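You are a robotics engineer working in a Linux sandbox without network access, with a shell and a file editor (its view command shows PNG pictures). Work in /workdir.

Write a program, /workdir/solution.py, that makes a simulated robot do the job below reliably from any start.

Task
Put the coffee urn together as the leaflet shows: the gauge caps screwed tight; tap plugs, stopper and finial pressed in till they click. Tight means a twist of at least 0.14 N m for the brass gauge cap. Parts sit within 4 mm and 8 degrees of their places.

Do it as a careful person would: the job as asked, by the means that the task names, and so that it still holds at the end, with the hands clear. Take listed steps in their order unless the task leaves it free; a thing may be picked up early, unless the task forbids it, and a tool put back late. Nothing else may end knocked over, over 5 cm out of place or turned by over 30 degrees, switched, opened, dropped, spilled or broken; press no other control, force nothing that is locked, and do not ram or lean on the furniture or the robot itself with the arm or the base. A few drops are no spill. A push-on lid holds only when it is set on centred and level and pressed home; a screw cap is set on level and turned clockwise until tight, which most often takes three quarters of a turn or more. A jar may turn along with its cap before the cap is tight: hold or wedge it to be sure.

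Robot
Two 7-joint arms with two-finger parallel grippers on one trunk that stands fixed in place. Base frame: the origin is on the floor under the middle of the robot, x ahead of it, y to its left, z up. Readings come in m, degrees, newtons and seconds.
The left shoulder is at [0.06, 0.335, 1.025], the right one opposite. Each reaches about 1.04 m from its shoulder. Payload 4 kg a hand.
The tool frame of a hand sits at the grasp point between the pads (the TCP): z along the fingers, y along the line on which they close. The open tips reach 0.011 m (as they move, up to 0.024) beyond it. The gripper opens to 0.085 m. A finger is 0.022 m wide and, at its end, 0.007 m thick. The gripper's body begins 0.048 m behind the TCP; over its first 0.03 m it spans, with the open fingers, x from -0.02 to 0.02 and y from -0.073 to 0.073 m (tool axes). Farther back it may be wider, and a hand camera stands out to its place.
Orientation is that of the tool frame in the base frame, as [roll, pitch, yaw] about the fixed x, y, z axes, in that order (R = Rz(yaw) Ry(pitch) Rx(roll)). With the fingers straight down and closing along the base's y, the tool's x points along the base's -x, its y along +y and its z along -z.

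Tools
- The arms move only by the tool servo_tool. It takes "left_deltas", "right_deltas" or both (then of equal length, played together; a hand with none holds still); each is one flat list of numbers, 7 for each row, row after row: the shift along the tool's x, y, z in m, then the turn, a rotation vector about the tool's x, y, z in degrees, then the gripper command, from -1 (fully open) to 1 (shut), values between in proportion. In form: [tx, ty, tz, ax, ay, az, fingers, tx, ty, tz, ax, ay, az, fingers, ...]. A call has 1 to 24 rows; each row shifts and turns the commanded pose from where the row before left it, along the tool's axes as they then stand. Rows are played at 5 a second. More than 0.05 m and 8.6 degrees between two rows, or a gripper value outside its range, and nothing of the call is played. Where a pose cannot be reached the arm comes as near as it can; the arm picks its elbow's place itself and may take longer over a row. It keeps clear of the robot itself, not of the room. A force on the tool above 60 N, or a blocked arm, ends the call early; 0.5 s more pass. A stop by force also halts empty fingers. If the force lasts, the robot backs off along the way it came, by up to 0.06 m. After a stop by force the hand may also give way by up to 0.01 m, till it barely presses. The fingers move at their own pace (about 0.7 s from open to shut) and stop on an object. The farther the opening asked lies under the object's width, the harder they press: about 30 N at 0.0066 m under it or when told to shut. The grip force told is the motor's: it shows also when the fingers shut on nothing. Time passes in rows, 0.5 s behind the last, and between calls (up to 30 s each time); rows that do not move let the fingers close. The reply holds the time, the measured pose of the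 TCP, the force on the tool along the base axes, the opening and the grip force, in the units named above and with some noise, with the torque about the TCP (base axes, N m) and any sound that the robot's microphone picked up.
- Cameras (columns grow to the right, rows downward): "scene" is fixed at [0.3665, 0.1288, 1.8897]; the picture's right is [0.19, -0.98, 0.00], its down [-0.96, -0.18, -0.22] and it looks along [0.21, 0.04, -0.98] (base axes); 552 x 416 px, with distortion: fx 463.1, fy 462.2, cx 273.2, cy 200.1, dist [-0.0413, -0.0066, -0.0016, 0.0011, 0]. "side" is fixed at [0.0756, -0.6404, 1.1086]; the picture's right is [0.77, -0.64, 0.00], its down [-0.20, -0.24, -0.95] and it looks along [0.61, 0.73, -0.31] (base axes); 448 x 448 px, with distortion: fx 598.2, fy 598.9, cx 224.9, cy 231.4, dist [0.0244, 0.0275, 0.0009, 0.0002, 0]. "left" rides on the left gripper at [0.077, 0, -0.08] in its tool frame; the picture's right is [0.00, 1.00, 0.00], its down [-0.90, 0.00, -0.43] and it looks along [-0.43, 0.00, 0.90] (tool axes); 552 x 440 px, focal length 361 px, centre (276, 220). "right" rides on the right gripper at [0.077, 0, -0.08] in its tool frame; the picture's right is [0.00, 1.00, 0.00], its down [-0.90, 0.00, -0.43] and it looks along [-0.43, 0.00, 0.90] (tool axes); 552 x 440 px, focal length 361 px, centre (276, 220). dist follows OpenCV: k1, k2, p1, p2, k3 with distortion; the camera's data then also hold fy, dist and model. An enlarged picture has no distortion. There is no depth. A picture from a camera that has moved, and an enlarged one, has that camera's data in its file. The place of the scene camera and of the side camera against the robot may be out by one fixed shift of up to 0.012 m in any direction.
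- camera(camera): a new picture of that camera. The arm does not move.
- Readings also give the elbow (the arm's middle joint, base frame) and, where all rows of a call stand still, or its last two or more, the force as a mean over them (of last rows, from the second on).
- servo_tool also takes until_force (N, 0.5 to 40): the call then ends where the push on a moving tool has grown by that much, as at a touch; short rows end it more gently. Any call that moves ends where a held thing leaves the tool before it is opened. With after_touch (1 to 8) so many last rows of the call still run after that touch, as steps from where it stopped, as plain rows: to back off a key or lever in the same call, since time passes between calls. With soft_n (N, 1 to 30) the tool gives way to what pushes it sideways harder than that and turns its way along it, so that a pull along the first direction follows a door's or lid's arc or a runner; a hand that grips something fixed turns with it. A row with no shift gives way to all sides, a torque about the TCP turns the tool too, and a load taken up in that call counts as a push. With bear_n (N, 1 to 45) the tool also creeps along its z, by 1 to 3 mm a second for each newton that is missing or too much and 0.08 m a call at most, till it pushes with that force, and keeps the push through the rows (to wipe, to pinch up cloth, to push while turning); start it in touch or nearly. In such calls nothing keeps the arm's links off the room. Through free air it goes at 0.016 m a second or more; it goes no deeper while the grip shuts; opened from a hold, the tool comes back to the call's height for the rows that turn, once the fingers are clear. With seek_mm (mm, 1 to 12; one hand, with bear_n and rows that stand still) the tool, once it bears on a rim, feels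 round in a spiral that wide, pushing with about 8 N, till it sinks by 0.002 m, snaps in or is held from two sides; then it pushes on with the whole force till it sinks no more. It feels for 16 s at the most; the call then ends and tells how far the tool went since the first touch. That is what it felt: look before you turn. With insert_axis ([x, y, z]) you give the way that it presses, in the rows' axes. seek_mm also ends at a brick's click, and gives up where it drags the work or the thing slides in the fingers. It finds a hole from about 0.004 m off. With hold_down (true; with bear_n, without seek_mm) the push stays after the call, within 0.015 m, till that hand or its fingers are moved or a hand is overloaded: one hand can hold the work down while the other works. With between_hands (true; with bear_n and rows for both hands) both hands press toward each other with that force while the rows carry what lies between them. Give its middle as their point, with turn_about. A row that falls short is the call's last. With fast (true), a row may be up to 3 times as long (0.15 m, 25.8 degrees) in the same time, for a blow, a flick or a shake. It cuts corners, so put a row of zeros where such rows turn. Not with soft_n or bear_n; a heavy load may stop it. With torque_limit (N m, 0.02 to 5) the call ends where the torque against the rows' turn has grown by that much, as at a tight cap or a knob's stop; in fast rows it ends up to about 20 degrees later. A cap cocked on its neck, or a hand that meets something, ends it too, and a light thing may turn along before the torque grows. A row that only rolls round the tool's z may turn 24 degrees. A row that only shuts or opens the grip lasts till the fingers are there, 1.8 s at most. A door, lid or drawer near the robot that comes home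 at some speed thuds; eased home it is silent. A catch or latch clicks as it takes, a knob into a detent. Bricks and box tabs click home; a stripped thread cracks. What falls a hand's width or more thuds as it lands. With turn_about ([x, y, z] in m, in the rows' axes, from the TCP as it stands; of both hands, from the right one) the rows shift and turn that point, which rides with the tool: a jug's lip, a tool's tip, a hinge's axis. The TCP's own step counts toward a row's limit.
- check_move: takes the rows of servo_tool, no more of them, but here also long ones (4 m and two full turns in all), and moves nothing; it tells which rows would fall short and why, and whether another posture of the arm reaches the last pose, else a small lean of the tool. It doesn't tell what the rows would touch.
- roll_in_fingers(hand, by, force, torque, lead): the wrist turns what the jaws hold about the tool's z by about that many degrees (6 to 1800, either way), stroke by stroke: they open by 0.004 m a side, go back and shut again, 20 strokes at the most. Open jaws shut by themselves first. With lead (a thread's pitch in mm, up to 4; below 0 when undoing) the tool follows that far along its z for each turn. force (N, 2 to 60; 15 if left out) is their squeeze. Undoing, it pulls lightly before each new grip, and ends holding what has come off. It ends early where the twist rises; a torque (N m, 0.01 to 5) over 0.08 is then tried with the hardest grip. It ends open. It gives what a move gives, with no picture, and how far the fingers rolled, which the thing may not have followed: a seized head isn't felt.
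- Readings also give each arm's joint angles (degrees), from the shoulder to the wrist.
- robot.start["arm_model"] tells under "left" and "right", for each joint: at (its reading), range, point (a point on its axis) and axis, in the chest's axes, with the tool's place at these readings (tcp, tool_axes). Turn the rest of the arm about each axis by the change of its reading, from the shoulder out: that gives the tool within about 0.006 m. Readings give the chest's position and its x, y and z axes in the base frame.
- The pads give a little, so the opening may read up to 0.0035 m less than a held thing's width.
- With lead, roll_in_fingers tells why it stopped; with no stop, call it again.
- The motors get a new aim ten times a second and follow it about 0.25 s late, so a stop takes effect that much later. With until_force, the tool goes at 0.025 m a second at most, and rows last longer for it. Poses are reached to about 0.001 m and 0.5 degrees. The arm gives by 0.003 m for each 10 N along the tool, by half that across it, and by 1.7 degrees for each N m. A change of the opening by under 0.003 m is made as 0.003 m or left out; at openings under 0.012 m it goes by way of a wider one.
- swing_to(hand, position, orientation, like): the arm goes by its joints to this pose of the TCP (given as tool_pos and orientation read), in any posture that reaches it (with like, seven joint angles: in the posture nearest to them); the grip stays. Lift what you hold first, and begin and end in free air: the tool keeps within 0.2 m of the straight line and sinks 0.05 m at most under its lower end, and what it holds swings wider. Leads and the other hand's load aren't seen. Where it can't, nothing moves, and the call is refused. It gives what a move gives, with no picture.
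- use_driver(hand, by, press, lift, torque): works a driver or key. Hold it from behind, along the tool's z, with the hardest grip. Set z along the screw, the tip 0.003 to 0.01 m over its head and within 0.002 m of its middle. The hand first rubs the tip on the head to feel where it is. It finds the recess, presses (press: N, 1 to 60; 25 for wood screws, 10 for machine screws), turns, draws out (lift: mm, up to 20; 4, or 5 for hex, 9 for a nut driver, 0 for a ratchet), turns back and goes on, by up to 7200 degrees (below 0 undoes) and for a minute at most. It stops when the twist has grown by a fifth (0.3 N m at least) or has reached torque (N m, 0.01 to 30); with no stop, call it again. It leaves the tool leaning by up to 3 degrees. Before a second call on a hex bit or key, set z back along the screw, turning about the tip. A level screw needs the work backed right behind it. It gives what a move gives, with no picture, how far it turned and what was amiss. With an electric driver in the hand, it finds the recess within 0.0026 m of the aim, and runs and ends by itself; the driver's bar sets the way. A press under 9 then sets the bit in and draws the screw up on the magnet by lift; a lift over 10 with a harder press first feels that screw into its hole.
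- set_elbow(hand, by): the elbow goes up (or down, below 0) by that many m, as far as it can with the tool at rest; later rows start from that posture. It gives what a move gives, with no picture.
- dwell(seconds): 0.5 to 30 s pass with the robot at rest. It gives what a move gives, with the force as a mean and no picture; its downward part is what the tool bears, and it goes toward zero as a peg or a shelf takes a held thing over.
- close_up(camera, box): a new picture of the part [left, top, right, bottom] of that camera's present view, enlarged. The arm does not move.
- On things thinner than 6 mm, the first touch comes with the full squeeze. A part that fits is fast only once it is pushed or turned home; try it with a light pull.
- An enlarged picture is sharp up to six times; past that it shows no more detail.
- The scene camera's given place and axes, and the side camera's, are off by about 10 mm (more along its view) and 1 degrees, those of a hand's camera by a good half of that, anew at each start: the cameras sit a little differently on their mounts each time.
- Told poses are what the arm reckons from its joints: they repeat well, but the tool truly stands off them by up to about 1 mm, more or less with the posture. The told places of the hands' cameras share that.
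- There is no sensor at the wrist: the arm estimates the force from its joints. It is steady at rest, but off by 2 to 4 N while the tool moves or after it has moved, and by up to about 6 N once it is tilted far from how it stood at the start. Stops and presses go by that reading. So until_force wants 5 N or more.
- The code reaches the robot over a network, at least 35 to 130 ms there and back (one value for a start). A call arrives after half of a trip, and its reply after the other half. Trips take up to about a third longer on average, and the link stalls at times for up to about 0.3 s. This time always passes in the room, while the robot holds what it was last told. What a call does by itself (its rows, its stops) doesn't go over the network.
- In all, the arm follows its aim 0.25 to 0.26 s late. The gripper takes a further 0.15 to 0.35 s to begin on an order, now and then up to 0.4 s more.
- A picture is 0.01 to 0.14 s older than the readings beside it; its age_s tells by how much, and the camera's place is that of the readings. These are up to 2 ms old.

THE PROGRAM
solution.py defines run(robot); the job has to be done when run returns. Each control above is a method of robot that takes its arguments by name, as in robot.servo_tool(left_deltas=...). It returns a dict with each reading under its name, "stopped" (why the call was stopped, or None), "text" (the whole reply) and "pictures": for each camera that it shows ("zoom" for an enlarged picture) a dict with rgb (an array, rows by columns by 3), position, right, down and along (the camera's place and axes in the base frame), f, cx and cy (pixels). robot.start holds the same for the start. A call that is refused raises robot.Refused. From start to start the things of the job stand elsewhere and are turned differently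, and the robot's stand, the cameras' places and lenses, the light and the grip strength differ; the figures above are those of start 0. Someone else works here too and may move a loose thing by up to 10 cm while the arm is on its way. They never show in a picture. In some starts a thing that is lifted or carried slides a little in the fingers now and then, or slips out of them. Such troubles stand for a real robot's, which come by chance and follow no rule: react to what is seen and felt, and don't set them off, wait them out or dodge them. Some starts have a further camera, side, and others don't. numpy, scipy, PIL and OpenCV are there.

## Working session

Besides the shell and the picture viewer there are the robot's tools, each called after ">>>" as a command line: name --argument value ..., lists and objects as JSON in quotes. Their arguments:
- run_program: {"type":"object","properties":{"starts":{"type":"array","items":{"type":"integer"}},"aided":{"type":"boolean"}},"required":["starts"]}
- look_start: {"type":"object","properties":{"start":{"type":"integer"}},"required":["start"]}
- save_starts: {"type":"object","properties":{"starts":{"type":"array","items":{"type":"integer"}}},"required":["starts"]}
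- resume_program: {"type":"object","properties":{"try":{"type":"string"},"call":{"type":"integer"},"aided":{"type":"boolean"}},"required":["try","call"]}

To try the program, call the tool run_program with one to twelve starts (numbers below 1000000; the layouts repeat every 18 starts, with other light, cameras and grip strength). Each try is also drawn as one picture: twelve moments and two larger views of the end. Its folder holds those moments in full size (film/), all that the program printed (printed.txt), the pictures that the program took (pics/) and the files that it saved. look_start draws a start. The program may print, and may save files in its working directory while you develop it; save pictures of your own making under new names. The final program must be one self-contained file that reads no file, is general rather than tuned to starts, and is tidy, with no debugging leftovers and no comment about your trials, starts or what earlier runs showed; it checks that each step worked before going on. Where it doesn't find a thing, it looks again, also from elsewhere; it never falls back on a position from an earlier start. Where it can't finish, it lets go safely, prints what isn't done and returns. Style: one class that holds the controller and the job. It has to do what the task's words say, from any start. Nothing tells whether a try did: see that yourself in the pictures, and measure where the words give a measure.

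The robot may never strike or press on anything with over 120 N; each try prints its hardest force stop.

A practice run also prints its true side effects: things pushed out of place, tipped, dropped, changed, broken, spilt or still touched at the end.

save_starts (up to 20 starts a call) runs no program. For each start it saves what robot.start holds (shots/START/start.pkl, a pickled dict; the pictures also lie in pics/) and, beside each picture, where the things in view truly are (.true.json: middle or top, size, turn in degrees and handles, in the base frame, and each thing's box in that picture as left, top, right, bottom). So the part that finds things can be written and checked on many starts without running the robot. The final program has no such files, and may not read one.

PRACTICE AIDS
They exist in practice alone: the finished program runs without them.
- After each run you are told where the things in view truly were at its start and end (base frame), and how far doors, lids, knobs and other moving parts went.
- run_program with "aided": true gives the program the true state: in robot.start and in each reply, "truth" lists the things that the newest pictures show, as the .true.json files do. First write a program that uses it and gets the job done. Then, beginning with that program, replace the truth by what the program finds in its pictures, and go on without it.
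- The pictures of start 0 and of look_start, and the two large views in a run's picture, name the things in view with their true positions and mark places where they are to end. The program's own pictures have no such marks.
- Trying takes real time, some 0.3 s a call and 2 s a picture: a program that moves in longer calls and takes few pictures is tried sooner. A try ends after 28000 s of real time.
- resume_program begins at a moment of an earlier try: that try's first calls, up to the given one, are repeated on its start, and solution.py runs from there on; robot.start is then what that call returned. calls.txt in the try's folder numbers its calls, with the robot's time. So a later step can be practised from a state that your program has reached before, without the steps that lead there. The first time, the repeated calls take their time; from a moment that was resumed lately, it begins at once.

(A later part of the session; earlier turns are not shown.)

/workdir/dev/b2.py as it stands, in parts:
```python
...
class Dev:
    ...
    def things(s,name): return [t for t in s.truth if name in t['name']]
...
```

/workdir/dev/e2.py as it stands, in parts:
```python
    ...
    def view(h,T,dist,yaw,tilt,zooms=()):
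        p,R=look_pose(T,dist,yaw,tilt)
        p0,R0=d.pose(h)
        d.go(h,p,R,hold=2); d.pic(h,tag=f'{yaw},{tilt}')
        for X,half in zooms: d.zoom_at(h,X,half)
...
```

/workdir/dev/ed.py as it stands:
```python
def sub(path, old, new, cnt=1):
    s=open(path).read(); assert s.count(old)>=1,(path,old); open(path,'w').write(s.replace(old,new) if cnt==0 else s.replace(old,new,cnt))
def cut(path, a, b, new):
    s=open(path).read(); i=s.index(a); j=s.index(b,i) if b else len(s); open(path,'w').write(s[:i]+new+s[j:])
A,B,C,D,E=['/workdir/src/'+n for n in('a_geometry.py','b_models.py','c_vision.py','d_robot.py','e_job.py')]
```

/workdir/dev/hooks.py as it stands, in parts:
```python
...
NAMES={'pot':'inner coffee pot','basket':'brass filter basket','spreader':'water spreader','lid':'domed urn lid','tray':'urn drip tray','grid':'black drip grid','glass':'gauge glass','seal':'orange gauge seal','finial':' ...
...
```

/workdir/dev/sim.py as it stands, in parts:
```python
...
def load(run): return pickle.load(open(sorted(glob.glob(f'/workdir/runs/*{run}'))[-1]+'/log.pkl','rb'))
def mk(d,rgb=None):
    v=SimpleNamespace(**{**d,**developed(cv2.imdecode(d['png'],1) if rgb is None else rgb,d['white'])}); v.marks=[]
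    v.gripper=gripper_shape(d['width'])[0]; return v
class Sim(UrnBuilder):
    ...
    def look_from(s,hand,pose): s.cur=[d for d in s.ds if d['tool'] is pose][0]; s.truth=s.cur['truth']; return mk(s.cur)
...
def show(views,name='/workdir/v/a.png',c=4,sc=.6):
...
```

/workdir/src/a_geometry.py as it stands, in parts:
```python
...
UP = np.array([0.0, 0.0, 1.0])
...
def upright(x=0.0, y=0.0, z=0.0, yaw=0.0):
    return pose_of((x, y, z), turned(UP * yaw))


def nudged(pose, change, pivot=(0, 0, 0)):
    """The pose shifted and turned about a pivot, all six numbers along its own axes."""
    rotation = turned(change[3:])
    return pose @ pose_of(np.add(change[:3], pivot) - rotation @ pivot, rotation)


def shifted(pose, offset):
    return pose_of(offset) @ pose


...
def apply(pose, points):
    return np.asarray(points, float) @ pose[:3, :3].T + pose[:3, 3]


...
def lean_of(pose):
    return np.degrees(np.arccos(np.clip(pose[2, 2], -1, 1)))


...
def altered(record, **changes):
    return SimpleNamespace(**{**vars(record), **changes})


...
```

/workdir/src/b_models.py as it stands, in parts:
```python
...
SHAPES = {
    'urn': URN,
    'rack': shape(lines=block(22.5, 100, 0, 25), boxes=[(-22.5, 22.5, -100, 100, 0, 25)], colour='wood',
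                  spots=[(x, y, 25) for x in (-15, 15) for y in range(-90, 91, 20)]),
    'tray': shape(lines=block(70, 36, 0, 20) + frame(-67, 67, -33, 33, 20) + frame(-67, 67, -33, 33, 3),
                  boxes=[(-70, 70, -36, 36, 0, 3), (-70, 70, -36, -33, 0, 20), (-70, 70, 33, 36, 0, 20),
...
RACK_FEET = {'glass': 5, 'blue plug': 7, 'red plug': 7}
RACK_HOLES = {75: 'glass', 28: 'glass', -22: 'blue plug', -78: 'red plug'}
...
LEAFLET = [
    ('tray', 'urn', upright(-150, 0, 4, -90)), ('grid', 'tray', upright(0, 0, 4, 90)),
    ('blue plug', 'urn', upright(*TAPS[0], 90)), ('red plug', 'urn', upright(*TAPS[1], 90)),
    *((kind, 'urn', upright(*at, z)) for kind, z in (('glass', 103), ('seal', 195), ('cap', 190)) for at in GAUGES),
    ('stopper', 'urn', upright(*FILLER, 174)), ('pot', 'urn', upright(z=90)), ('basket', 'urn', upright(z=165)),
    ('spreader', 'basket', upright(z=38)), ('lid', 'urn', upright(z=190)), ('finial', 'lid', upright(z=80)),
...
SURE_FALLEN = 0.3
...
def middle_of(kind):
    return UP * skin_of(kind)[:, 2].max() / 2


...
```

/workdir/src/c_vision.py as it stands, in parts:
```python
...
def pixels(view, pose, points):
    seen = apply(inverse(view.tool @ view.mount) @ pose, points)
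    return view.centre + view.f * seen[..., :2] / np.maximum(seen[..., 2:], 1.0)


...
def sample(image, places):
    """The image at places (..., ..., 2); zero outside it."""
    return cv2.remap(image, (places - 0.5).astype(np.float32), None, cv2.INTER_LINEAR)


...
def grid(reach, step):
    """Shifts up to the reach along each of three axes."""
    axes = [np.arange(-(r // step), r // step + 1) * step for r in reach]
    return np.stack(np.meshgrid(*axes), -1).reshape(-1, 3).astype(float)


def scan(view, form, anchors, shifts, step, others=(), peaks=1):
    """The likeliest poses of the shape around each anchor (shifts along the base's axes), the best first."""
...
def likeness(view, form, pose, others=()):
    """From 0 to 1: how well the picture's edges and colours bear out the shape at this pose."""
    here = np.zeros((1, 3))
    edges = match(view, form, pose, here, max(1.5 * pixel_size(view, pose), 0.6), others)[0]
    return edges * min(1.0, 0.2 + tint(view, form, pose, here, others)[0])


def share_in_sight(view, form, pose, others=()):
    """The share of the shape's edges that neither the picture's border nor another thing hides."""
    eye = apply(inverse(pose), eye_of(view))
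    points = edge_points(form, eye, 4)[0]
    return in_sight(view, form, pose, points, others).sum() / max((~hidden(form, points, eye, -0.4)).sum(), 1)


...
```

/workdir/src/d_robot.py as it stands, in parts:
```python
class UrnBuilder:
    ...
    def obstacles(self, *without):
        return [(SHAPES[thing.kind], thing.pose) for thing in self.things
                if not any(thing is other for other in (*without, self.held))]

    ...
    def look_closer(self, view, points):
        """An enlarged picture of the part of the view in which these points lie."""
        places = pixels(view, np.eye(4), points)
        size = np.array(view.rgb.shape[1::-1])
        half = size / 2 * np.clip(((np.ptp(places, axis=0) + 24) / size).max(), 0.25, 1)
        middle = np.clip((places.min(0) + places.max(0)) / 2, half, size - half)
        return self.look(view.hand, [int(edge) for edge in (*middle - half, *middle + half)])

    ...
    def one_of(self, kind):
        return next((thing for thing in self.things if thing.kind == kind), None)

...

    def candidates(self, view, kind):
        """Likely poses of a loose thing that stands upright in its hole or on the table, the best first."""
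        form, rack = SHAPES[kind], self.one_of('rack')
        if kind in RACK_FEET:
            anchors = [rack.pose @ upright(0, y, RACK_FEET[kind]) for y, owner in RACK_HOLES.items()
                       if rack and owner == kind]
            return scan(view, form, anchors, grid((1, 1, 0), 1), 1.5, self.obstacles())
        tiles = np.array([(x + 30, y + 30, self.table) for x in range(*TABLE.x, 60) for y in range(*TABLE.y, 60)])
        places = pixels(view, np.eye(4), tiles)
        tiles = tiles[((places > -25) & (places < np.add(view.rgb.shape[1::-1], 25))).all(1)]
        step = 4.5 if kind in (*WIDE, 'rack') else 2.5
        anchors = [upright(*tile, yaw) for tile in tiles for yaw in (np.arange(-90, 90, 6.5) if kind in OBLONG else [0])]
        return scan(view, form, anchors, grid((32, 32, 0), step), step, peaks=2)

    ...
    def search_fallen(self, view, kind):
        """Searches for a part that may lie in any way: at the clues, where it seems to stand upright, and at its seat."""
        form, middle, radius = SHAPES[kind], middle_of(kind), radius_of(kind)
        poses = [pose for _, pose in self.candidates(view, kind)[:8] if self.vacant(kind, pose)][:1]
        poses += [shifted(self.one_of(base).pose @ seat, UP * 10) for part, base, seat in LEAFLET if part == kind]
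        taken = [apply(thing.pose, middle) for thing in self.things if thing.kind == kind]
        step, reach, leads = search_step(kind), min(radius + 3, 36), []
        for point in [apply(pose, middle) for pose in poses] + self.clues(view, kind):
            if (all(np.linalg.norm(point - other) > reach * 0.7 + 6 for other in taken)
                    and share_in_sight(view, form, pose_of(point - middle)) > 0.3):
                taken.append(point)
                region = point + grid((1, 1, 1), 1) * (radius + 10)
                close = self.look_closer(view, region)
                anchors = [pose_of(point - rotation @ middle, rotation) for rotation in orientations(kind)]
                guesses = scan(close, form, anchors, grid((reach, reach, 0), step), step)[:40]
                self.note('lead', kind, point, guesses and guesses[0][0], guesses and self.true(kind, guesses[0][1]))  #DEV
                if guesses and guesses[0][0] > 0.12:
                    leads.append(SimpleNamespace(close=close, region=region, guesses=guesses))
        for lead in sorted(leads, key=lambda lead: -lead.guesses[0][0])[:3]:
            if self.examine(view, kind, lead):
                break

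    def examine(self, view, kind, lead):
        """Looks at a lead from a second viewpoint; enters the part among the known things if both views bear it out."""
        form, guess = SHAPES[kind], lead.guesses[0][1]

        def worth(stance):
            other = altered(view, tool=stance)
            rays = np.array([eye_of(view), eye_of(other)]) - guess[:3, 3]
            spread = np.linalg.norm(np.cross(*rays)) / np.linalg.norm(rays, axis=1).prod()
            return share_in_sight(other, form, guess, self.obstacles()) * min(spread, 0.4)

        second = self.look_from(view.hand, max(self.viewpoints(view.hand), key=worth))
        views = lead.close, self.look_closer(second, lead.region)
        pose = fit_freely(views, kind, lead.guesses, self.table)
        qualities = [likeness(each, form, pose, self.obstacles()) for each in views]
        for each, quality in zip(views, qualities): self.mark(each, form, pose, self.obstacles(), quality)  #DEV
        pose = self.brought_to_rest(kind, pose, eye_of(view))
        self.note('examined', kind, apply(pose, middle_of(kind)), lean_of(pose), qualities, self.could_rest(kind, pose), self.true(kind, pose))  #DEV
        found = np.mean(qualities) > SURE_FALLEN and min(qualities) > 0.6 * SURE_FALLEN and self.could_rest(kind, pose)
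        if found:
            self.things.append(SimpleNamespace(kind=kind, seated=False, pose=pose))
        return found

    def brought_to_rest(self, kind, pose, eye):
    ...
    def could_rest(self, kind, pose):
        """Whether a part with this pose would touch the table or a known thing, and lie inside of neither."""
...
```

```bash
cd /workdir; cat dev/hooks.py; echo ------; cat dev/drop.py; echo -----; cat dev/sim.py; echo ----; cat dev/g1.py; echo; cat tools/build.sh tools/a.sh tools/o.sh
```

```text
# ---- development hooks
import pickle, time, contextlib, traceback
np.set_printoptions(precision=2, suppress=True, linewidth=200)
NAMES={'pot':'inner coffee pot','basket':'brass filter basket','spreader':'water spreader','lid':'domed urn lid','tray':'urn drip tray','grid':'black drip grid','glass':'gauge glass','seal':'orange gauge seal','finial':'brass finial','cap':'brass gauge cap','blue plug':'blue tap plug','red plug':'red tap plug','stopper':'black filler stopper'}
HALF={'pot':60,'basket':30.5,'spreader':13,'lid':45,'tray':10,'grid':14,'glass':52,'seal':4.5,'finial':18.5,'cap':14,'blue plug':21,'red plug':21,'stopper':14}
def _fmt(x):
    if isinstance(x,(float,np.floating)): return f'{x:.2f}'
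    if isinstance(x,np.ndarray): return '['+' '.join(f'{v:.1f}' for v in x.ravel())+']'
    if isinstance(x,(list,tuple)): return '('+' '.join(_fmt(v) for v in x)+')'
    return str(x)
def _note(self,*a): print('  ',*[_fmt(x) for x in a],flush=True)
def _trace(self,hand,goal,r,tag=''):
    T=self.tool(hand); e=''
    if goal is not None: e='e'+_fmt(T[:3,3]-goal[:3,3])+_fmt(Rotation.from_matrix(T[:3,:3]@goal[:3,:3].T).as_rotvec(degrees=True))
    extra=[l[:150] for l in r['text'].split('\n') if l.strip() and not l.startswith(('left_','right_','chest','t:')) and 'joints allow' not in l]
    print(f"#{self.n} t={r['t']:.0f} {hand[0]}{tag} {_fmt(T[:3,3])} {e} F{_fmt(np.array(r[hand+'_wrist_force']))} w={self.width(hand):.1f} g={r[hand+'_gripper_force']} j={np.round(r[hand+'_joint angles']).astype(int).tolist()} {extra or ''}".replace(', ',','),flush=True)
def _keep(self,view):
    view.index=len(self.views); view.marks=[]; view.truth=self.truth; view.width=self.width(view.hand); view.n=self.n; view.white=self.whites[view.hand]; view.things=[altered(t) for t in self.things]; view.table=self.table; self.views.append(view); print(f'   pic {view.index} #{self.n}')
    for v in self.views[:-6]:
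        for k in('tone','smooth','fields','hues'): v.__dict__.pop(k,None) if v.index<len(self.views)-30 else None
def _mark(self,view,form,pose,others,q):
    view.marks.append(([k for k,f in SHAPES.items() if f is form][0],pose,q,pixels(view,pose,outline(view,form,pose,6*pixel_size(view,pose),others)[0]).astype(np.float32)))
def _true(self,kind,pose,rel=False):
    c=[t for t in self.truth or [] if t['name']==NAMES.get(kind)]
    if not c: return ''
    mid=apply(pose,(0,0,HALF[kind])); t=min(c,key=lambda t:np.linalg.norm(np.array(t['centre'])*1000-mid)); p=np.array(t['centre'])*1000
    return f"| true-est {_fmt(p-mid)} tilt {abs(round(t['tilt']-lean_of(pose))) if lean_of(pose)>20 else min(t['tilt'],180-t['tilt']) if kind in REVERSIBLE else t['tilt']}"+(f" at {_fmt(p-(717,110,720))} z {_fmt(np.array(t['foot_top_z'])*1000-720)} yaw {t['yaw']}" if rel else '')
_call=UrnBuilder.call
def _call2(self,control,**k):
    t=time.time(); r=_call(self,control,**k); self.n+=1
    s=self.spent.setdefault(control,[0,0]); s[0]+=1; s[1]+=time.time()-t
    if r.get('truth'): self.truth=r['truth']
    return r
UrnBuilder.note=_note; UrnBuilder.trace=_trace; UrnBuilder.keep=_keep; UrnBuilder.mark=_mark; UrnBuilder.true=_true; UrnBuilder.call=_call2
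def run(robot):
    b=UrnBuilder(robot); b.views=[]; b.n=0; b.spent={}; b.truth=robot.start.get('truth'); t=time.time()
    with open('out.txt','w') as f, contextlib.redirect_stdout(f):
        try: b.build()
        except Exception: print(traceback.format_exc())
        print('spent',{k:(v[0],round(v[1])) for k,v in b.spent.items()},round(time.time()-t),'cpu',round(time.process_time()))
        pickle.dump([{**{k:v for k,v in vars(v).items() if k not in('tone','smooth','fields','hues','gripper','rgb')},'png':cv2.imencode('.png',v.rgb)[1]} for v in b.views],open('log.pkl','wb'))
    print(*[l[:200] for l in open('out.txt').read().split('\n') if l and not l.startswith(('#','  '))][-12:],sep='\n')
------

# ---- forced drops
import random
DROPS={}
FUSE=(3,22)
_call3=UrnBuilder.call
def _call4(self,control,**k):
    part=self.held
    if control=='servo_tool' and part is not None and DROPS.get(part.kind) and 'until_force' not in k and 'bear_n' not in k:
        h=part.hand; key=h+'_deltas'
        if key in k:
            rows=np.array(k[key]).reshape(-1,7)
            if not hasattr(part,'fuse'): part.fuse=self.rng.randint(*FUSE)
            if np.abs(rows[:,:3]).max()>1e-4:
                if part.fuse<len(rows):
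                    DROPS[part.kind]-=1; i=part.fuse; del part.fuse
                    rows=rows[:i+3].copy(); rows[max(i-1,0):,6]=1-(max(self.width(h),part.grip.width)+4)/42.5
                    rows=np.r_[rows,[[0]*6+[rows[-1,6]]]]
                    _call3(self,control,**{key:rows[:24].ravel().tolist()})
                    r=_call3(self,control,**{key:[0.]*6+[1-self.fingers[h]/42.5]})
                    self.note('!','forced drop',part.kind,self.tool(h)[:3,3])
                    return {**r,'stopped':'the held thing left the tool'}
                part.fuse-=len(rows)
    return _call3(self,control,**k)
UrnBuilder.call=_call4
_init=UrnBuilder.__init__
def _init2(self,robot):
    _init(self,robot); self.rng=random.Random(int(abs(robot.start['left_tool_pos'][0]*1e5)+np.asarray(robot.start['pictures']['left']['rgb']).sum()))
UrnBuilder.__init__=_init2
_persist=UrnBuilder.persist
def _persist2(self,attempts,step,*a):
    try: return _persist(self,attempts,step,*a)
    except Exception as e:
        if step.__name__!='put_in' or not isinstance(e,(RuntimeError,LookupError)) or isinstance(e,(KeyError,IndexError)): raise
        print('GAVE UP',a[0],e)
        for t in self.truth:
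            if t['name']==NAMES[a[0]]: print('TRUE',t['name'],t['centre'],t['tilt'],t['yaw'])
        if self.held: self.withdraw(self.held.hand,0)
        self.held=None
        self.skip=True
        return SimpleNamespace(kind='none')
UrnBuilder.persist=_persist2
_tighten=UrnBuilder.tighten
UrnBuilder.tighten=lambda self,cap,attempt: None
-----
"""Offline replay of the fallen-part search on logged overview pictures."""
import pickle,glob,sys,time
exec(''.join(open(f).read() for f in sorted(glob.glob('/workdir/src/[a-e]_*.py')))+open('/workdir/dev/hooks.py').read())
def load(run): return pickle.load(open(sorted(glob.glob(f'/workdir/runs/*{run}'))[-1]+'/log.pkl','rb'))
def mk(d,rgb=None):
    v=SimpleNamespace(**{**d,**developed(cv2.imdecode(d['png'],1) if rgb is None else rgb,d['white'])}); v.marks=[]
    v.gripper=gripper_shape(d['width'])[0]; return v
class Sim(UrnBuilder):
    def __init__(s,ds,kind):
        s.ds=[]
        for d in ds:
            if d['f']<400 and d['width']>80 and d['tool'][2,3]>1030 and all(np.linalg.norm(d['tool'][:3,3]-e['tool'][:3,3])>20 for e in s.ds): s.ds.append(d)
        d=s.ds[0]; s.things=[t for t in d['things'] if t.kind!=kind or t.seated]; s.table=d['table']; s.held=None; s.truth=s.ds[-1]['truth']; s.fallen={kind}; s.awkward=[]; s.last_seen={}; s.closes=[]
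        s.mounts={d['hand']:d['mount'] for d in s.ds}
    def viewpoints(s,hand): return [d['tool'] for d in s.ds if d['hand']==hand]
    def look_from(s,hand,pose): s.cur=[d for d in s.ds if d['tool'] is pose][0]; s.truth=s.cur['truth']; return mk(s.cur)
    def look(s,hand,box):
        d=s.cur; k=552/(box[2]-box[0]); M=np.array([[k,0,(-box[0]+.5)*k-.5],[0,k,(-box[1]+.5)*k-.5]])
        v=mk({**d,'f':d['f']*k,'centre':(d['centre']-box[:2])*k},cv2.warpAffine(cv2.imdecode(d['png'],1),M,(552,440),flags=cv2.INTER_CUBIC)); s.closes.append(v); return v
def show(views,name='/workdir/v/a.png',c=4,sc=.6):
    ims=[]
    for v in views:
        im=cv2.resize(v.rgb[...,::-1],None,fx=sc,fy=sc,interpolation=cv2.INTER_AREA)
        for k,p,q,px in v.marks[-1:]:
            for u in px*sc-.5: cv2.circle(im,(int(u[0]*16),int(u[1]*16)),10,(255,0,255),-1,cv2.LINE_AA,4)
            cv2.putText(im,f'{k} {q:.2f}',(2,12),0,.4,(0,255,255))
        ims.append(im)
    ims+=[ims[0]*0]*(-len(ims)%c); cv2.imwrite(name,np.vstack([np.hstack(ims[i:i+c]) for i in range(0,len(ims),c)]))
----
exec(open('/workdir/dev/sim.py').read())
import os
if not os.path.exists('/tmp/cases.pkl'):
    C={}
    L=load('048_start15'); C['glass lying']=('glass',L[104:237]); C['seal on grid']=('seal',L[246:267])
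    L=pickle.load(open('/tmp/small16.pkl','rb')); R=lambda a,b:[d for d in L if a<=d['index']<b]
    C['grid']=('grid',R(44,79)); C['red']=('red plug',R(106,204)); C['glass lean']=('glass',R(215,424)); C['cap']=('cap',R(482,721)); C['finial']=('finial',R(959,1200)); C['stopper floor']=('stopper',R(723,889))
    C={k:(kind,Sim(ds,kind).ds) for k,(kind,ds) in C.items()}; pickle.dump(C,open('/tmp/cases.pkl','wb'))
C=pickle.load(open('/tmp/cases.pkl','rb')); out=[]
for name,(kind,ds) in C.items():
    if len(sys.argv)>1 and name not in sys.argv[1:]: continue
    s=Sim(ds,kind); print(name,len(s.ds),[t['centre'] for t in s.truth if t['name']==NAMES[kind]])
    for d in s.ds[:3]:
        t=time.time(); n=len(s.things); s.search_fallen(s.look_from(d['hand'],d['tool']),kind); print('  view',d['hand'],eye_of(mk(d)).round(),round(time.time()-t),'s')
        if len(s.things)>n: break
    out+=[v for v in s.closes if v.marks][-2:]
show(out)

#!/bin/bash
cd /workdir
if [ "$1" = final ]; then cat src/[a-e]_*.py | grep -v '#DEV' > solution.py; else cat src/[a-e]_*.py dev/hooks.py $1 > solution.py; fi
python3 -c "import ast;ast.parse(open('/workdir/solution.py').read())" && wc -l solution.py
#!/bin/bash
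# a.sh run-number : only the lines with anomalies
cd /workdir; python3 tools/s.py $(ls runs | grep "^$1") | grep 'start\|!!\|<\|SEEK\|thud' | cut -c1-${W:-330}
#!/bin/bash
# o.sh run-suffix: the run's log without the joint angles
R=$(ls -d /workdir/runs/*$1 | tail -1); grep -v '^  File\|^    ' $R/out.txt | sed 's/ j=\[[^]]*\]//; s/ g=0\.[0-9]//; s/ w=85\..//; s/-0\.0\b/0/g; s/\b0\.0\b/0/g; s/.stopped in row [0-9]* ([a-z]* hand): the force on the tool changed[^"]*"/STOP/' | awk '/^   pic /{printf "%s", " p"$2; next} {printf "\n%s", $0} END{print ""}' | cut -c1-${W:-220}
```

```bash
cd /workdir; ls /tmp/cases.pkl; time python3 dev/g1.py 'glass lying' 'glass lean'
```

```text
/tmp/cases.pkl
glass lying 11 [[0.623, 0.15, 0.875], [0.583, -0.016, 0.726]]
   lead glass [622.0 69.6 885.1] 0.29 | true-est [14.5 89.4 -10.1] tilt 0
   lead glass [583.8 -20.3 740.2] 0.20 | true-est [21.7 -9.2 -14.2] tilt 90
   examined glass [623.4 67.9 899.0] 8.78 (0.33 0.35) True | true-est [-0.4 82.1 -24.0] tilt 0
  view right [ 601. -164. 1211.] 5 s
glass lean 11 [[0.621, -0.106, 0.777], [0.624, 0.149, 0.875]]
   lead glass [622.3 69.2 884.3] 0.25 | true-est [28.7 79.8 -9.3] tilt 68
   lead glass [632.6 -83.6 739.9] 0.21 | true-est [-16.1 -8.9 37.1] tilt 13
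   examined glass [621.9 64.8 883.0] 9.27 (0.17 0.34) True | true-est [2.1 84.2 -8.0] tilt 0
   examined glass [612.1 -112.7 780.3] 24.28 (0.09 0.47) True | true-est [8.9 6.7 -3.3] tilt 11
  view right [ 601. -166. 1209.] 8 s
   lead glass [622.3 69.2 884.3] 0.10 | true-est [-11.8 43.8 -9.3] tilt 56
   lead glass [570.0 146.9 874.5] 0.28 | true-est [18.0 -11.4 0.5] tilt 23
   examined glass [606.1 141.6 938.8] 18.10 (0.37 0.00) False | true-est [17.9 7.4 -63.8] tilt 0
  view right [ 621.  111. 1219.] 5 s
   lead glass [569.8 172.1 871.9] 0.18 | true-est [49.7 -18.6 3.1] tilt 90
   examined glass [608.1 133.2 809.4] 33.60 (0.11 0.09) False | true-est [15.9 15.8 65.6] tilt 34
  view left [ 600.  385. 1210.] 5 s
real	0m22.924s
user	0m22.571s
sys	0m0.387s
```

```bash
cd /workdir; cat > dev/g4.py <<'E'
exec(open('/workdir/dev/sim.py').read())
C=pickle.load(open('/tmp/cases.pkl','rb')); ims=[]
for name in ('glass lying','glass lean'):
    kind,ds=C[name]
    for d in ds[:2]:
        v=mk(d); 
        p=[t['centre'] for t in d['truth'] if t['name']==NAMES[kind]]; print(p)
        a=v.rgb[...,::-1]; g=np.clip(v.tone[...,3]/0.16*255,0,255).astype(np.uint8)
        ims.append(np.vstack([a,np.dstack([g]*3)]))
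cv2.imwrite('v/a.png',cv2.resize(np.hstack(ims),None,fx=.85,fy=.85,interpolation=cv2.INTER_AREA))
E
python3 dev/g4.py
```

```text
[[0.623, 0.15, 0.875], [0.583, -0.016, 0.726]]
[[0.623, 0.15, 0.875], [0.583, -0.016, 0.726]]
[[0.621, -0.106, 0.777], [0.624, 0.149, 0.875]]
[[0.621, -0.106, 0.777], [0.624, 0.149, 0.875]]
```

View /workdir/v/a.png

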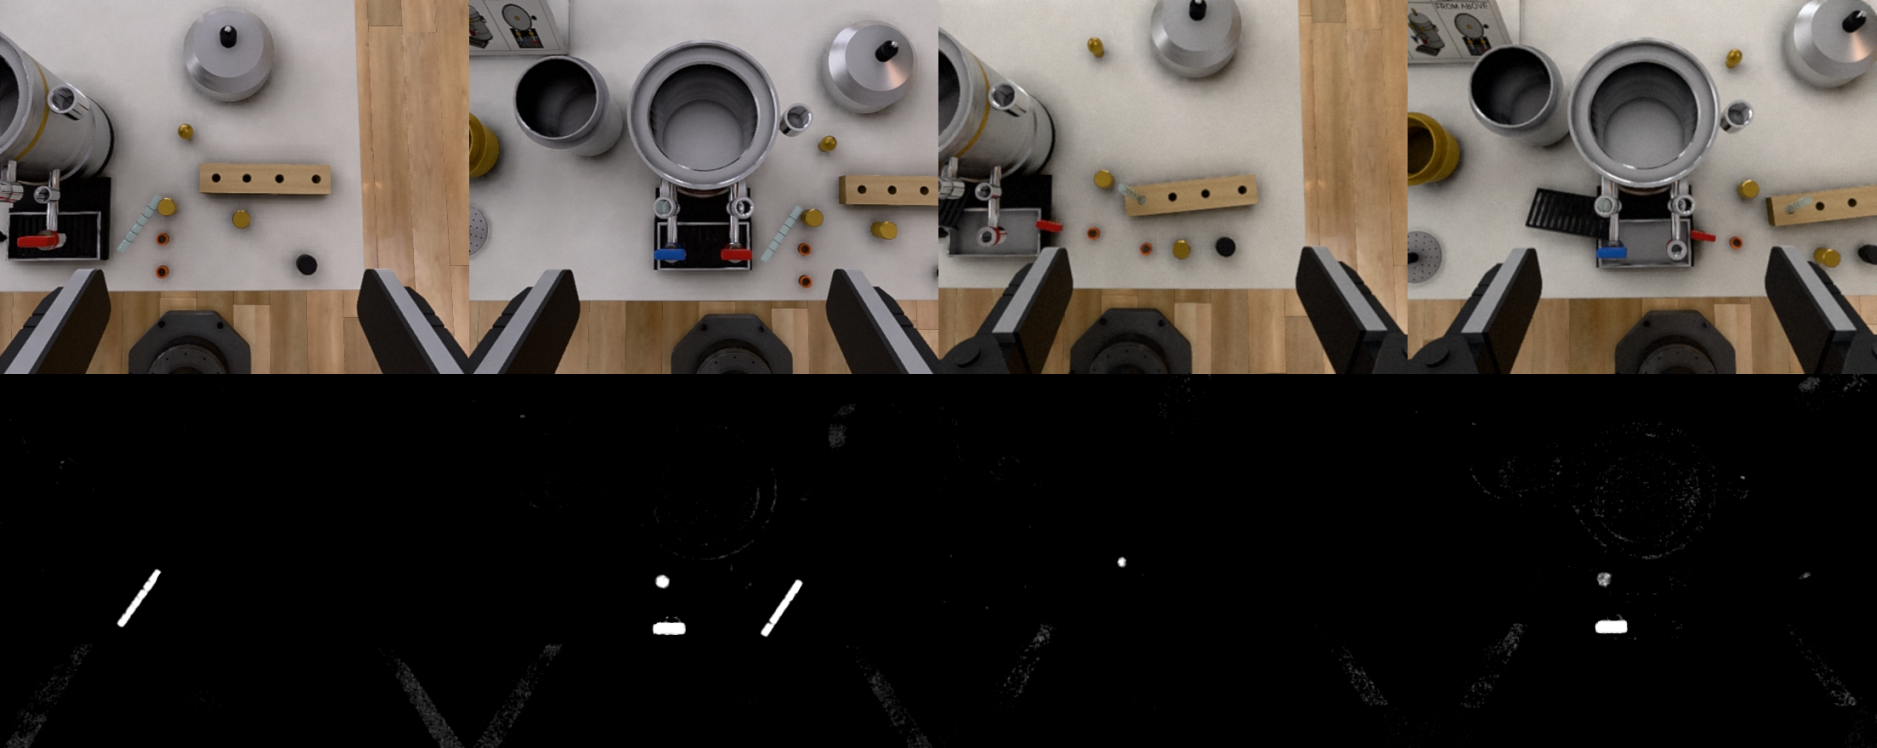

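```bash
cd /workdir; ls runs | wc -l; for d in runs/0[2-4]*; do [ -f $d/out.txt ] || continue; grep -q 'forced drop' $d/out.txt && continue; n=$(grep -c 'slipped out' $d/out.txt); if [ $n -gt 0 ]; then echo "== $d"; grep -B6 'slipped out' $d/out.txt | grep 'left the\|slipped\|thud\|no longer' | sed 's/ j=\[[^]]*\]//' | cut -c1-210 | head -6; fi; done; ls runs | tail -60 | tr '\n' ' '
```

```text
91
== runs/032_start5
#469 t=935 l [663.6 221.9 1001.5] e[-51.5 112.8 -3.7][0.3 -0.6 10.4] F[-1.8 0.3 -0.2] w=0.0 g=32.3 ['heard: thud','stopped in row 15 (left hand): the held thing left the tool; the commanded pose is now the meas
spreader: the left hand did not get where it should: stopped in row 15 (left hand): the held thing left the tool; the commanded pose is now the measured one
spreader: the spreader has slipped out of the fingers
== runs/032_start7
#90 t=174 l [518.9 106.3 932.8] e[-78.7 -19.3 -86.0][31.8 30.3 -78.1] F[0.1 1.6 0.8] w=0.0 g=19.3 ['stopped in row 6 (left hand): the held thing left the tool; the commanded pose is now the measured one']
tray: the left hand did not get where it should: stopped in row 6 (left hand): the held thing left the tool; the commanded pose is now the measured one
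tray: the tray has slipped out of the fingers
== runs/033_start10
#250 t=370 r [616.5 145.9 978.2] e[-0.3 0.8 -1.2][-0.3 0.4 0.2] F[-0.5 -0.9 0.7] w=16.3 g=0.1 ['heard: thud']
seal: the seal has slipped out of the fingers
== runs/035_start10
#262 t=363 r [633.1 -32.0 747.1]  F[0.2 0.0 0.5] w=17.3 g=0.5 ['stopped in row 1 (right hand): the held thing left the tool; the commanded pose is now the measured one']
seal: the seal has slipped out of the fingers
== runs/035_start11
#88 t=149 l [637.0 292.0 794.7] e[-0.1 -0.2 -0.4][-0.0 -0.0 -0.3] F[1.1 -2.2 0.4] w=0.0 g=32.5 ['stopped in row 7 (left hand): the held thing left the tool; the commanded pose is now the measured one']
grid: the left hand did not get where it should: stopped in row 7 (left hand): the held thing left the tool; the commanded pose is now the measured one
grid: the grid has slipped out of the fingers
== runs/035_start12
seal: the seal has slipped out of the fingers
== runs/035_start7
#97 t=157 l [635.2 284.9 915.1] e[163.1 176.4 131.1][-0.0 0.0 -0.3] F[-1.0 1.9 0.9] w=0.0 g=19.1 ['stopped in row 4 (left hand): the held thing left the tool; the commanded pose is now the measured one']
grid: the left hand did not get where it should: stopped in row 4 (left hand): the held thing left the tool; the commanded pose is now the measured one
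grid: the grid has slipped out of the fingers
seal: the seal has slipped out of the fingers
== runs/035_start8
seal: the seal has slipped out of the fingers
== runs/045_start11
#353 t=590 r [642.1 -64.7 785.0] e[0.6 1.3 -12.9][-0.2 -0.0 0.1] F[-1.6 -0.1 -0.7] w=0.0 g=28.2 ['stopped in row 5 (right hand): the held thing left the tool; the commanded pose is now the measured one']
cap: the right hand did not get where it should: stopped in row 5 (right hand): the held thing left the tool; the commanded pose is now the measured one
cap: the cap has slipped out of the fingers
== runs/045_start13
seal: the seal has slipped out of the fingers
#419 t=750 l [714.9 394.5 1037.3] e[27.4 320.6 6.4][-2.8 1.5 38.4] F[1.2 -3.1 -2.4] w=0.0 g=24.4 ['heard: thud','stopped in row 9 (left hand): the held thing left the tool; the commanded pose is now the measure
basket: the left hand did not get where it should: stopped in row 9 (left hand): the held thing left the tool; the commanded pose is now the measured one
basket: the basket has slipped out of the fingers
022_start0 023_start0 024_start0 025_start0 026_start0 027_start0 027_start1 027_start2 028_start0 028_start1 028_start2 029_start0 030_start0 031_start0 032_start10 032_start3 032_start4 032_start5 032_start6 032_start7 032_start8 032_start9 033_start10 033_start4 033_start7 033_start8 034_start10 034_start4 034_start8 035_start10 035_start11 035_start12 035_start7 035_start8 036_start12 036_start8 037_start12 038_start12 038_start8 039_start12 040_start12 041_start12 042_start12 043_start12 044_start12 045_start10 045_start11 045_start13 045_start14 045_start15 046_start0 046_start1 046_start2 046_start3 047_start0 047_start15 047_start16 047_start17 048_start15 048_start16 
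```

```bash
cd /workdir; cp -r src /tmp/src_ctx8a; cat > /tmp/e.py <<'E'
exec(open('/workdir/dev/ed.py').read())
sub(D,"""        poses += [shifted(self.one_of(base).pose @ seat, UP * 10) for part, base, seat in LEAFLET if part == kind]
""","""        poses += self.rack_places(kind)
        poses += [shifted(self.one_of(base).pose @ seat, UP * 10) for part, base, seat in LEAFLET if part == kind]
""")
sub(D,"""        form, rack = SHAPES[kind], self.one_of('rack')
        if kind in RACK_FEET:
            anchors = [rack.pose @ upright(0, y, RACK_FEET[kind]) for y, owner in RACK_HOLES.items()
                       if rack and owner == kind]
            return scan(view, form, anchors, grid((1, 1, 0), 1), 1.5, self.obstacles())
""","""        form = SHAPES[kind]
        if kind in RACK_FEET:
            return scan(view, form, self.rack_places(kind), grid((1, 1, 0), 1), 1.5, self.obstacles())
""")
sub(D,"""    def candidates(self, view, kind):
""","""    def rack_places(self, kind):
        rack = self.one_of('rack')
        return [rack.pose @ upright(0, y, RACK_FEET[kind]) for y, owner in RACK_HOLES.items() if rack and owner == kind]

    def candidates(self, view, kind):
""")
sub(D,"""        found = np.mean(qualities) > SURE_FALLEN and min(qualities) > 0.6 * SURE_FALLEN and self.could_rest(kind, pose)
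        if found:
            self.things.append(SimpleNamespace(kind=kind, seated=False, pose=pose))
        return found
""","""        self.note('green', [greenness(each, pose) for each in views])  #DEV
        if kind == 'glass' and max(greenness(each, pose) for each in views) < 0.04:
            return False
        found = np.mean(qualities) > SURE_FALLEN and min(qualities) > 0.5 * SURE_FALLEN and self.could_rest(kind, pose)
        if found:
            self.things.append(SimpleNamespace(kind=kind, seated=False, pose=pose))
        return found
""")
sub(C,"""def share_in_sight(""",'''def greenness(view, pose):
    """How clearly a glass at this pose shows its green, which tells it from chrome."""
    return sample(view.tone, pixels(view, pose, SHAPES['glass'].spots[None]))[..., 3].mean()


def share_in_sight(''')
E
python3 /tmp/e.py; time python3 dev/g1.py 'glass lying' 'glass lean'
```

```text
glass lying 11 [[0.623, 0.15, 0.875], [0.583, -0.016, 0.726]]
   lead glass [651.3 -135.6 776.4] 0.03 | true-est [-50.3 83.6 -50.4] tilt 34
   lead glass [650.2 -182.6 776.4] () ()
   lead glass [622.0 69.6 885.1] 0.29 | true-est [14.5 89.4 -10.1] tilt 0
   lead glass [583.8 -20.3 740.2] 0.20 | true-est [21.7 -9.2 -14.2] tilt 90
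   examined glass [623.4 67.9 899.0] 8.78 (0.33 0.35) True | true-est [-0.4 82.1 -24.0] tilt 0
   green (0.00 0.00)
   examined glass [582.2 -29.0 773.7] 23.76 (0.30 0.01) True | true-est [0.8 13.0 -47.7] tilt 66
   green (0.11 0.00)
  view right [ 601. -164. 1211.] 9 s
   lead glass [651.3 -135.6 776.4] () ()
   lead glass [650.2 -182.6 776.4] 0.15 | true-est [-67.2 135.1 -50.4] tilt 22
   lead glass [622.0 69.6 885.1] 0.13 | true-est [32.5 62.4 -10.1] tilt 79
   lead glass [571.7 149.1 874.8] 0.32 | true-est [19.8 0.9 0.2] tilt 23
   lead glass [584.5 -11.6 740.6] 0.21 | true-est [-1.5 -4.4 -14.6] tilt 56
   examined glass [604.0 148.3 941.2] 22.82 (0.60 0.00) False | true-est [19.0 1.7 -66.2] tilt 23
   green (0.07 0.00)
   examined glass [570.6 12.6 789.8] 46.39 (0.17 0.09) False | true-est [12.4 -28.6 -63.8] tilt 44
   green (0.11 0.00)
   examined glass [652.7 -130.8 807.1] 20.18 (0.01 0.06) False | true-est [-69.7 114.8 -81.1] tilt 70
   green (0.00 0.00)
  view right [ 620.  112. 1219.] 15 s
   lead glass [569.8 172.9 876.1] 0.27 | true-est [35.2 -9.4 -1.1] tilt 56
   examined glass [532.3 192.4 878.1] 97.89 (0.06 0.43) False | true-est [90.7 -42.4 -3.1] tilt 98
   green (0.00 0.00)
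  view left [ 599.  386. 1210.] 6 s
glass lean 11 [[0.621, -0.106, 0.777], [0.624, 0.149, 0.875]]
   lead glass [613.4 -111.8 776.0] 0.21 | true-est [-5.9 1.3 1.0] tilt 13
   lead glass [618.0 -158.6 776.0] 0.07 | true-est [-1.5 30.1 1.0] tilt 54
   lead glass [622.3 69.2 884.3] 0.25 | true-est [28.7 79.8 -9.3] tilt 68
   lead glass [632.6 -83.6 739.9] 0.21 | true-est [-16.1 -8.9 37.1] tilt 13
   examined glass [621.9 64.8 883.0] 9.27 (0.17 0.34) True | true-est [2.1 84.2 -8.0] tilt 0
   green (0.00 0.00)
   examined glass [611.0 -115.2 781.7] 27.48 (0.07 0.48) False | true-est [10.0 9.2 -4.7] tilt 14
   green (0.09 0.05)
   examined glass [612.1 -112.7 780.3] 24.28 (0.09 0.47) True | true-est [8.9 6.7 -3.3] tilt 11
   green (0.09 0.06)
  view right [ 601. -166. 1209.] 12 s
   lead glass [613.4 -111.8 776.0] 0.08 | true-est [-5.9 1.3 1.0] tilt 13
   lead glass [618.0 -158.6 776.0] 0.09 | true-est [16.5 61.6 1.0] tilt 66
   lead glass [622.3 69.2 884.3] 0.10 | true-est [-11.8 43.8 -9.3] tilt 56
   lead glass [570.0 146.9 874.5] 0.28 | true-est [18.0 -11.4 0.5] tilt 23
   examined glass [606.1 141.6 938.8] 18.10 (0.37 0.00) False | true-est [17.9 7.4 -63.8] tilt 0
   green (0.05 0.00)
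  view right [ 621.  111. 1219.] 5 s
   lead glass [569.8 172.1 871.9] 0.18 | true-est [49.7 -18.6 3.1] tilt 90
   examined glass [608.1 133.2 809.4] 33.60 (0.11 0.09) False | true-est [15.9 15.8 65.6] tilt 34
   green (0.12 0.10)
  view left [ 600.  385. 1210.] 5 s
real	0m52.440s
user	0m50.718s
sys	0m0.791s
```

```bash
cd /workdir; cat > dev/g5.py <<'E'
exec(open('/workdir/dev/sim.py').read())
C=pickle.load(open('/tmp/cases.pkl','rb')); out=[]
kind,ds=C['glass lean']; s=Sim(ds,kind); form=SHAPES[kind]
place=s.rack_places(kind)[0]
for d in s.ds[:8]:
    v=s.look_from(d['hand'],d['tool'])
    if share_in_sight(v,form,place,s.obstacles())<.4: continue
    c=s.look_closer(v,apply(place,middle_of(kind))+grid((1,1,1),1)*62)
    anchors=[nudged(place,(0,0,0,a,b,0),UP*10) for a,b,_ in grid((16,16,0),1.5)]
    sc,p=scan(c,form,anchors,grid((1,1,0),1),1.5,s.obstacles())[0]
    q=likeness(c,form,p,s.obstacles()); s.mark(c,form,p,s.obstacles(),q); out.append(c); print(round(sc,2),round(q,2),lean_of(p),greenness(c,p),s.true(kind,p))
    e=altered(c,marks=[]); out.append(e)
show(out,c=4,sc=.8)
E
python3 dev/g5.py
```

```text
0.17 0.14 10.606601717798195 0.08256265 | true-est [1.7 -0.2 1.7] tilt 13
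0.09 0.09 12.727922061357855 0.015371944 | true-est [1.7 -0.3 2.1] tilt 13
0.25 0.26 11.715374513859983 0.08901975 | true-est [2.6 -1.3 1.9] tilt 13
```

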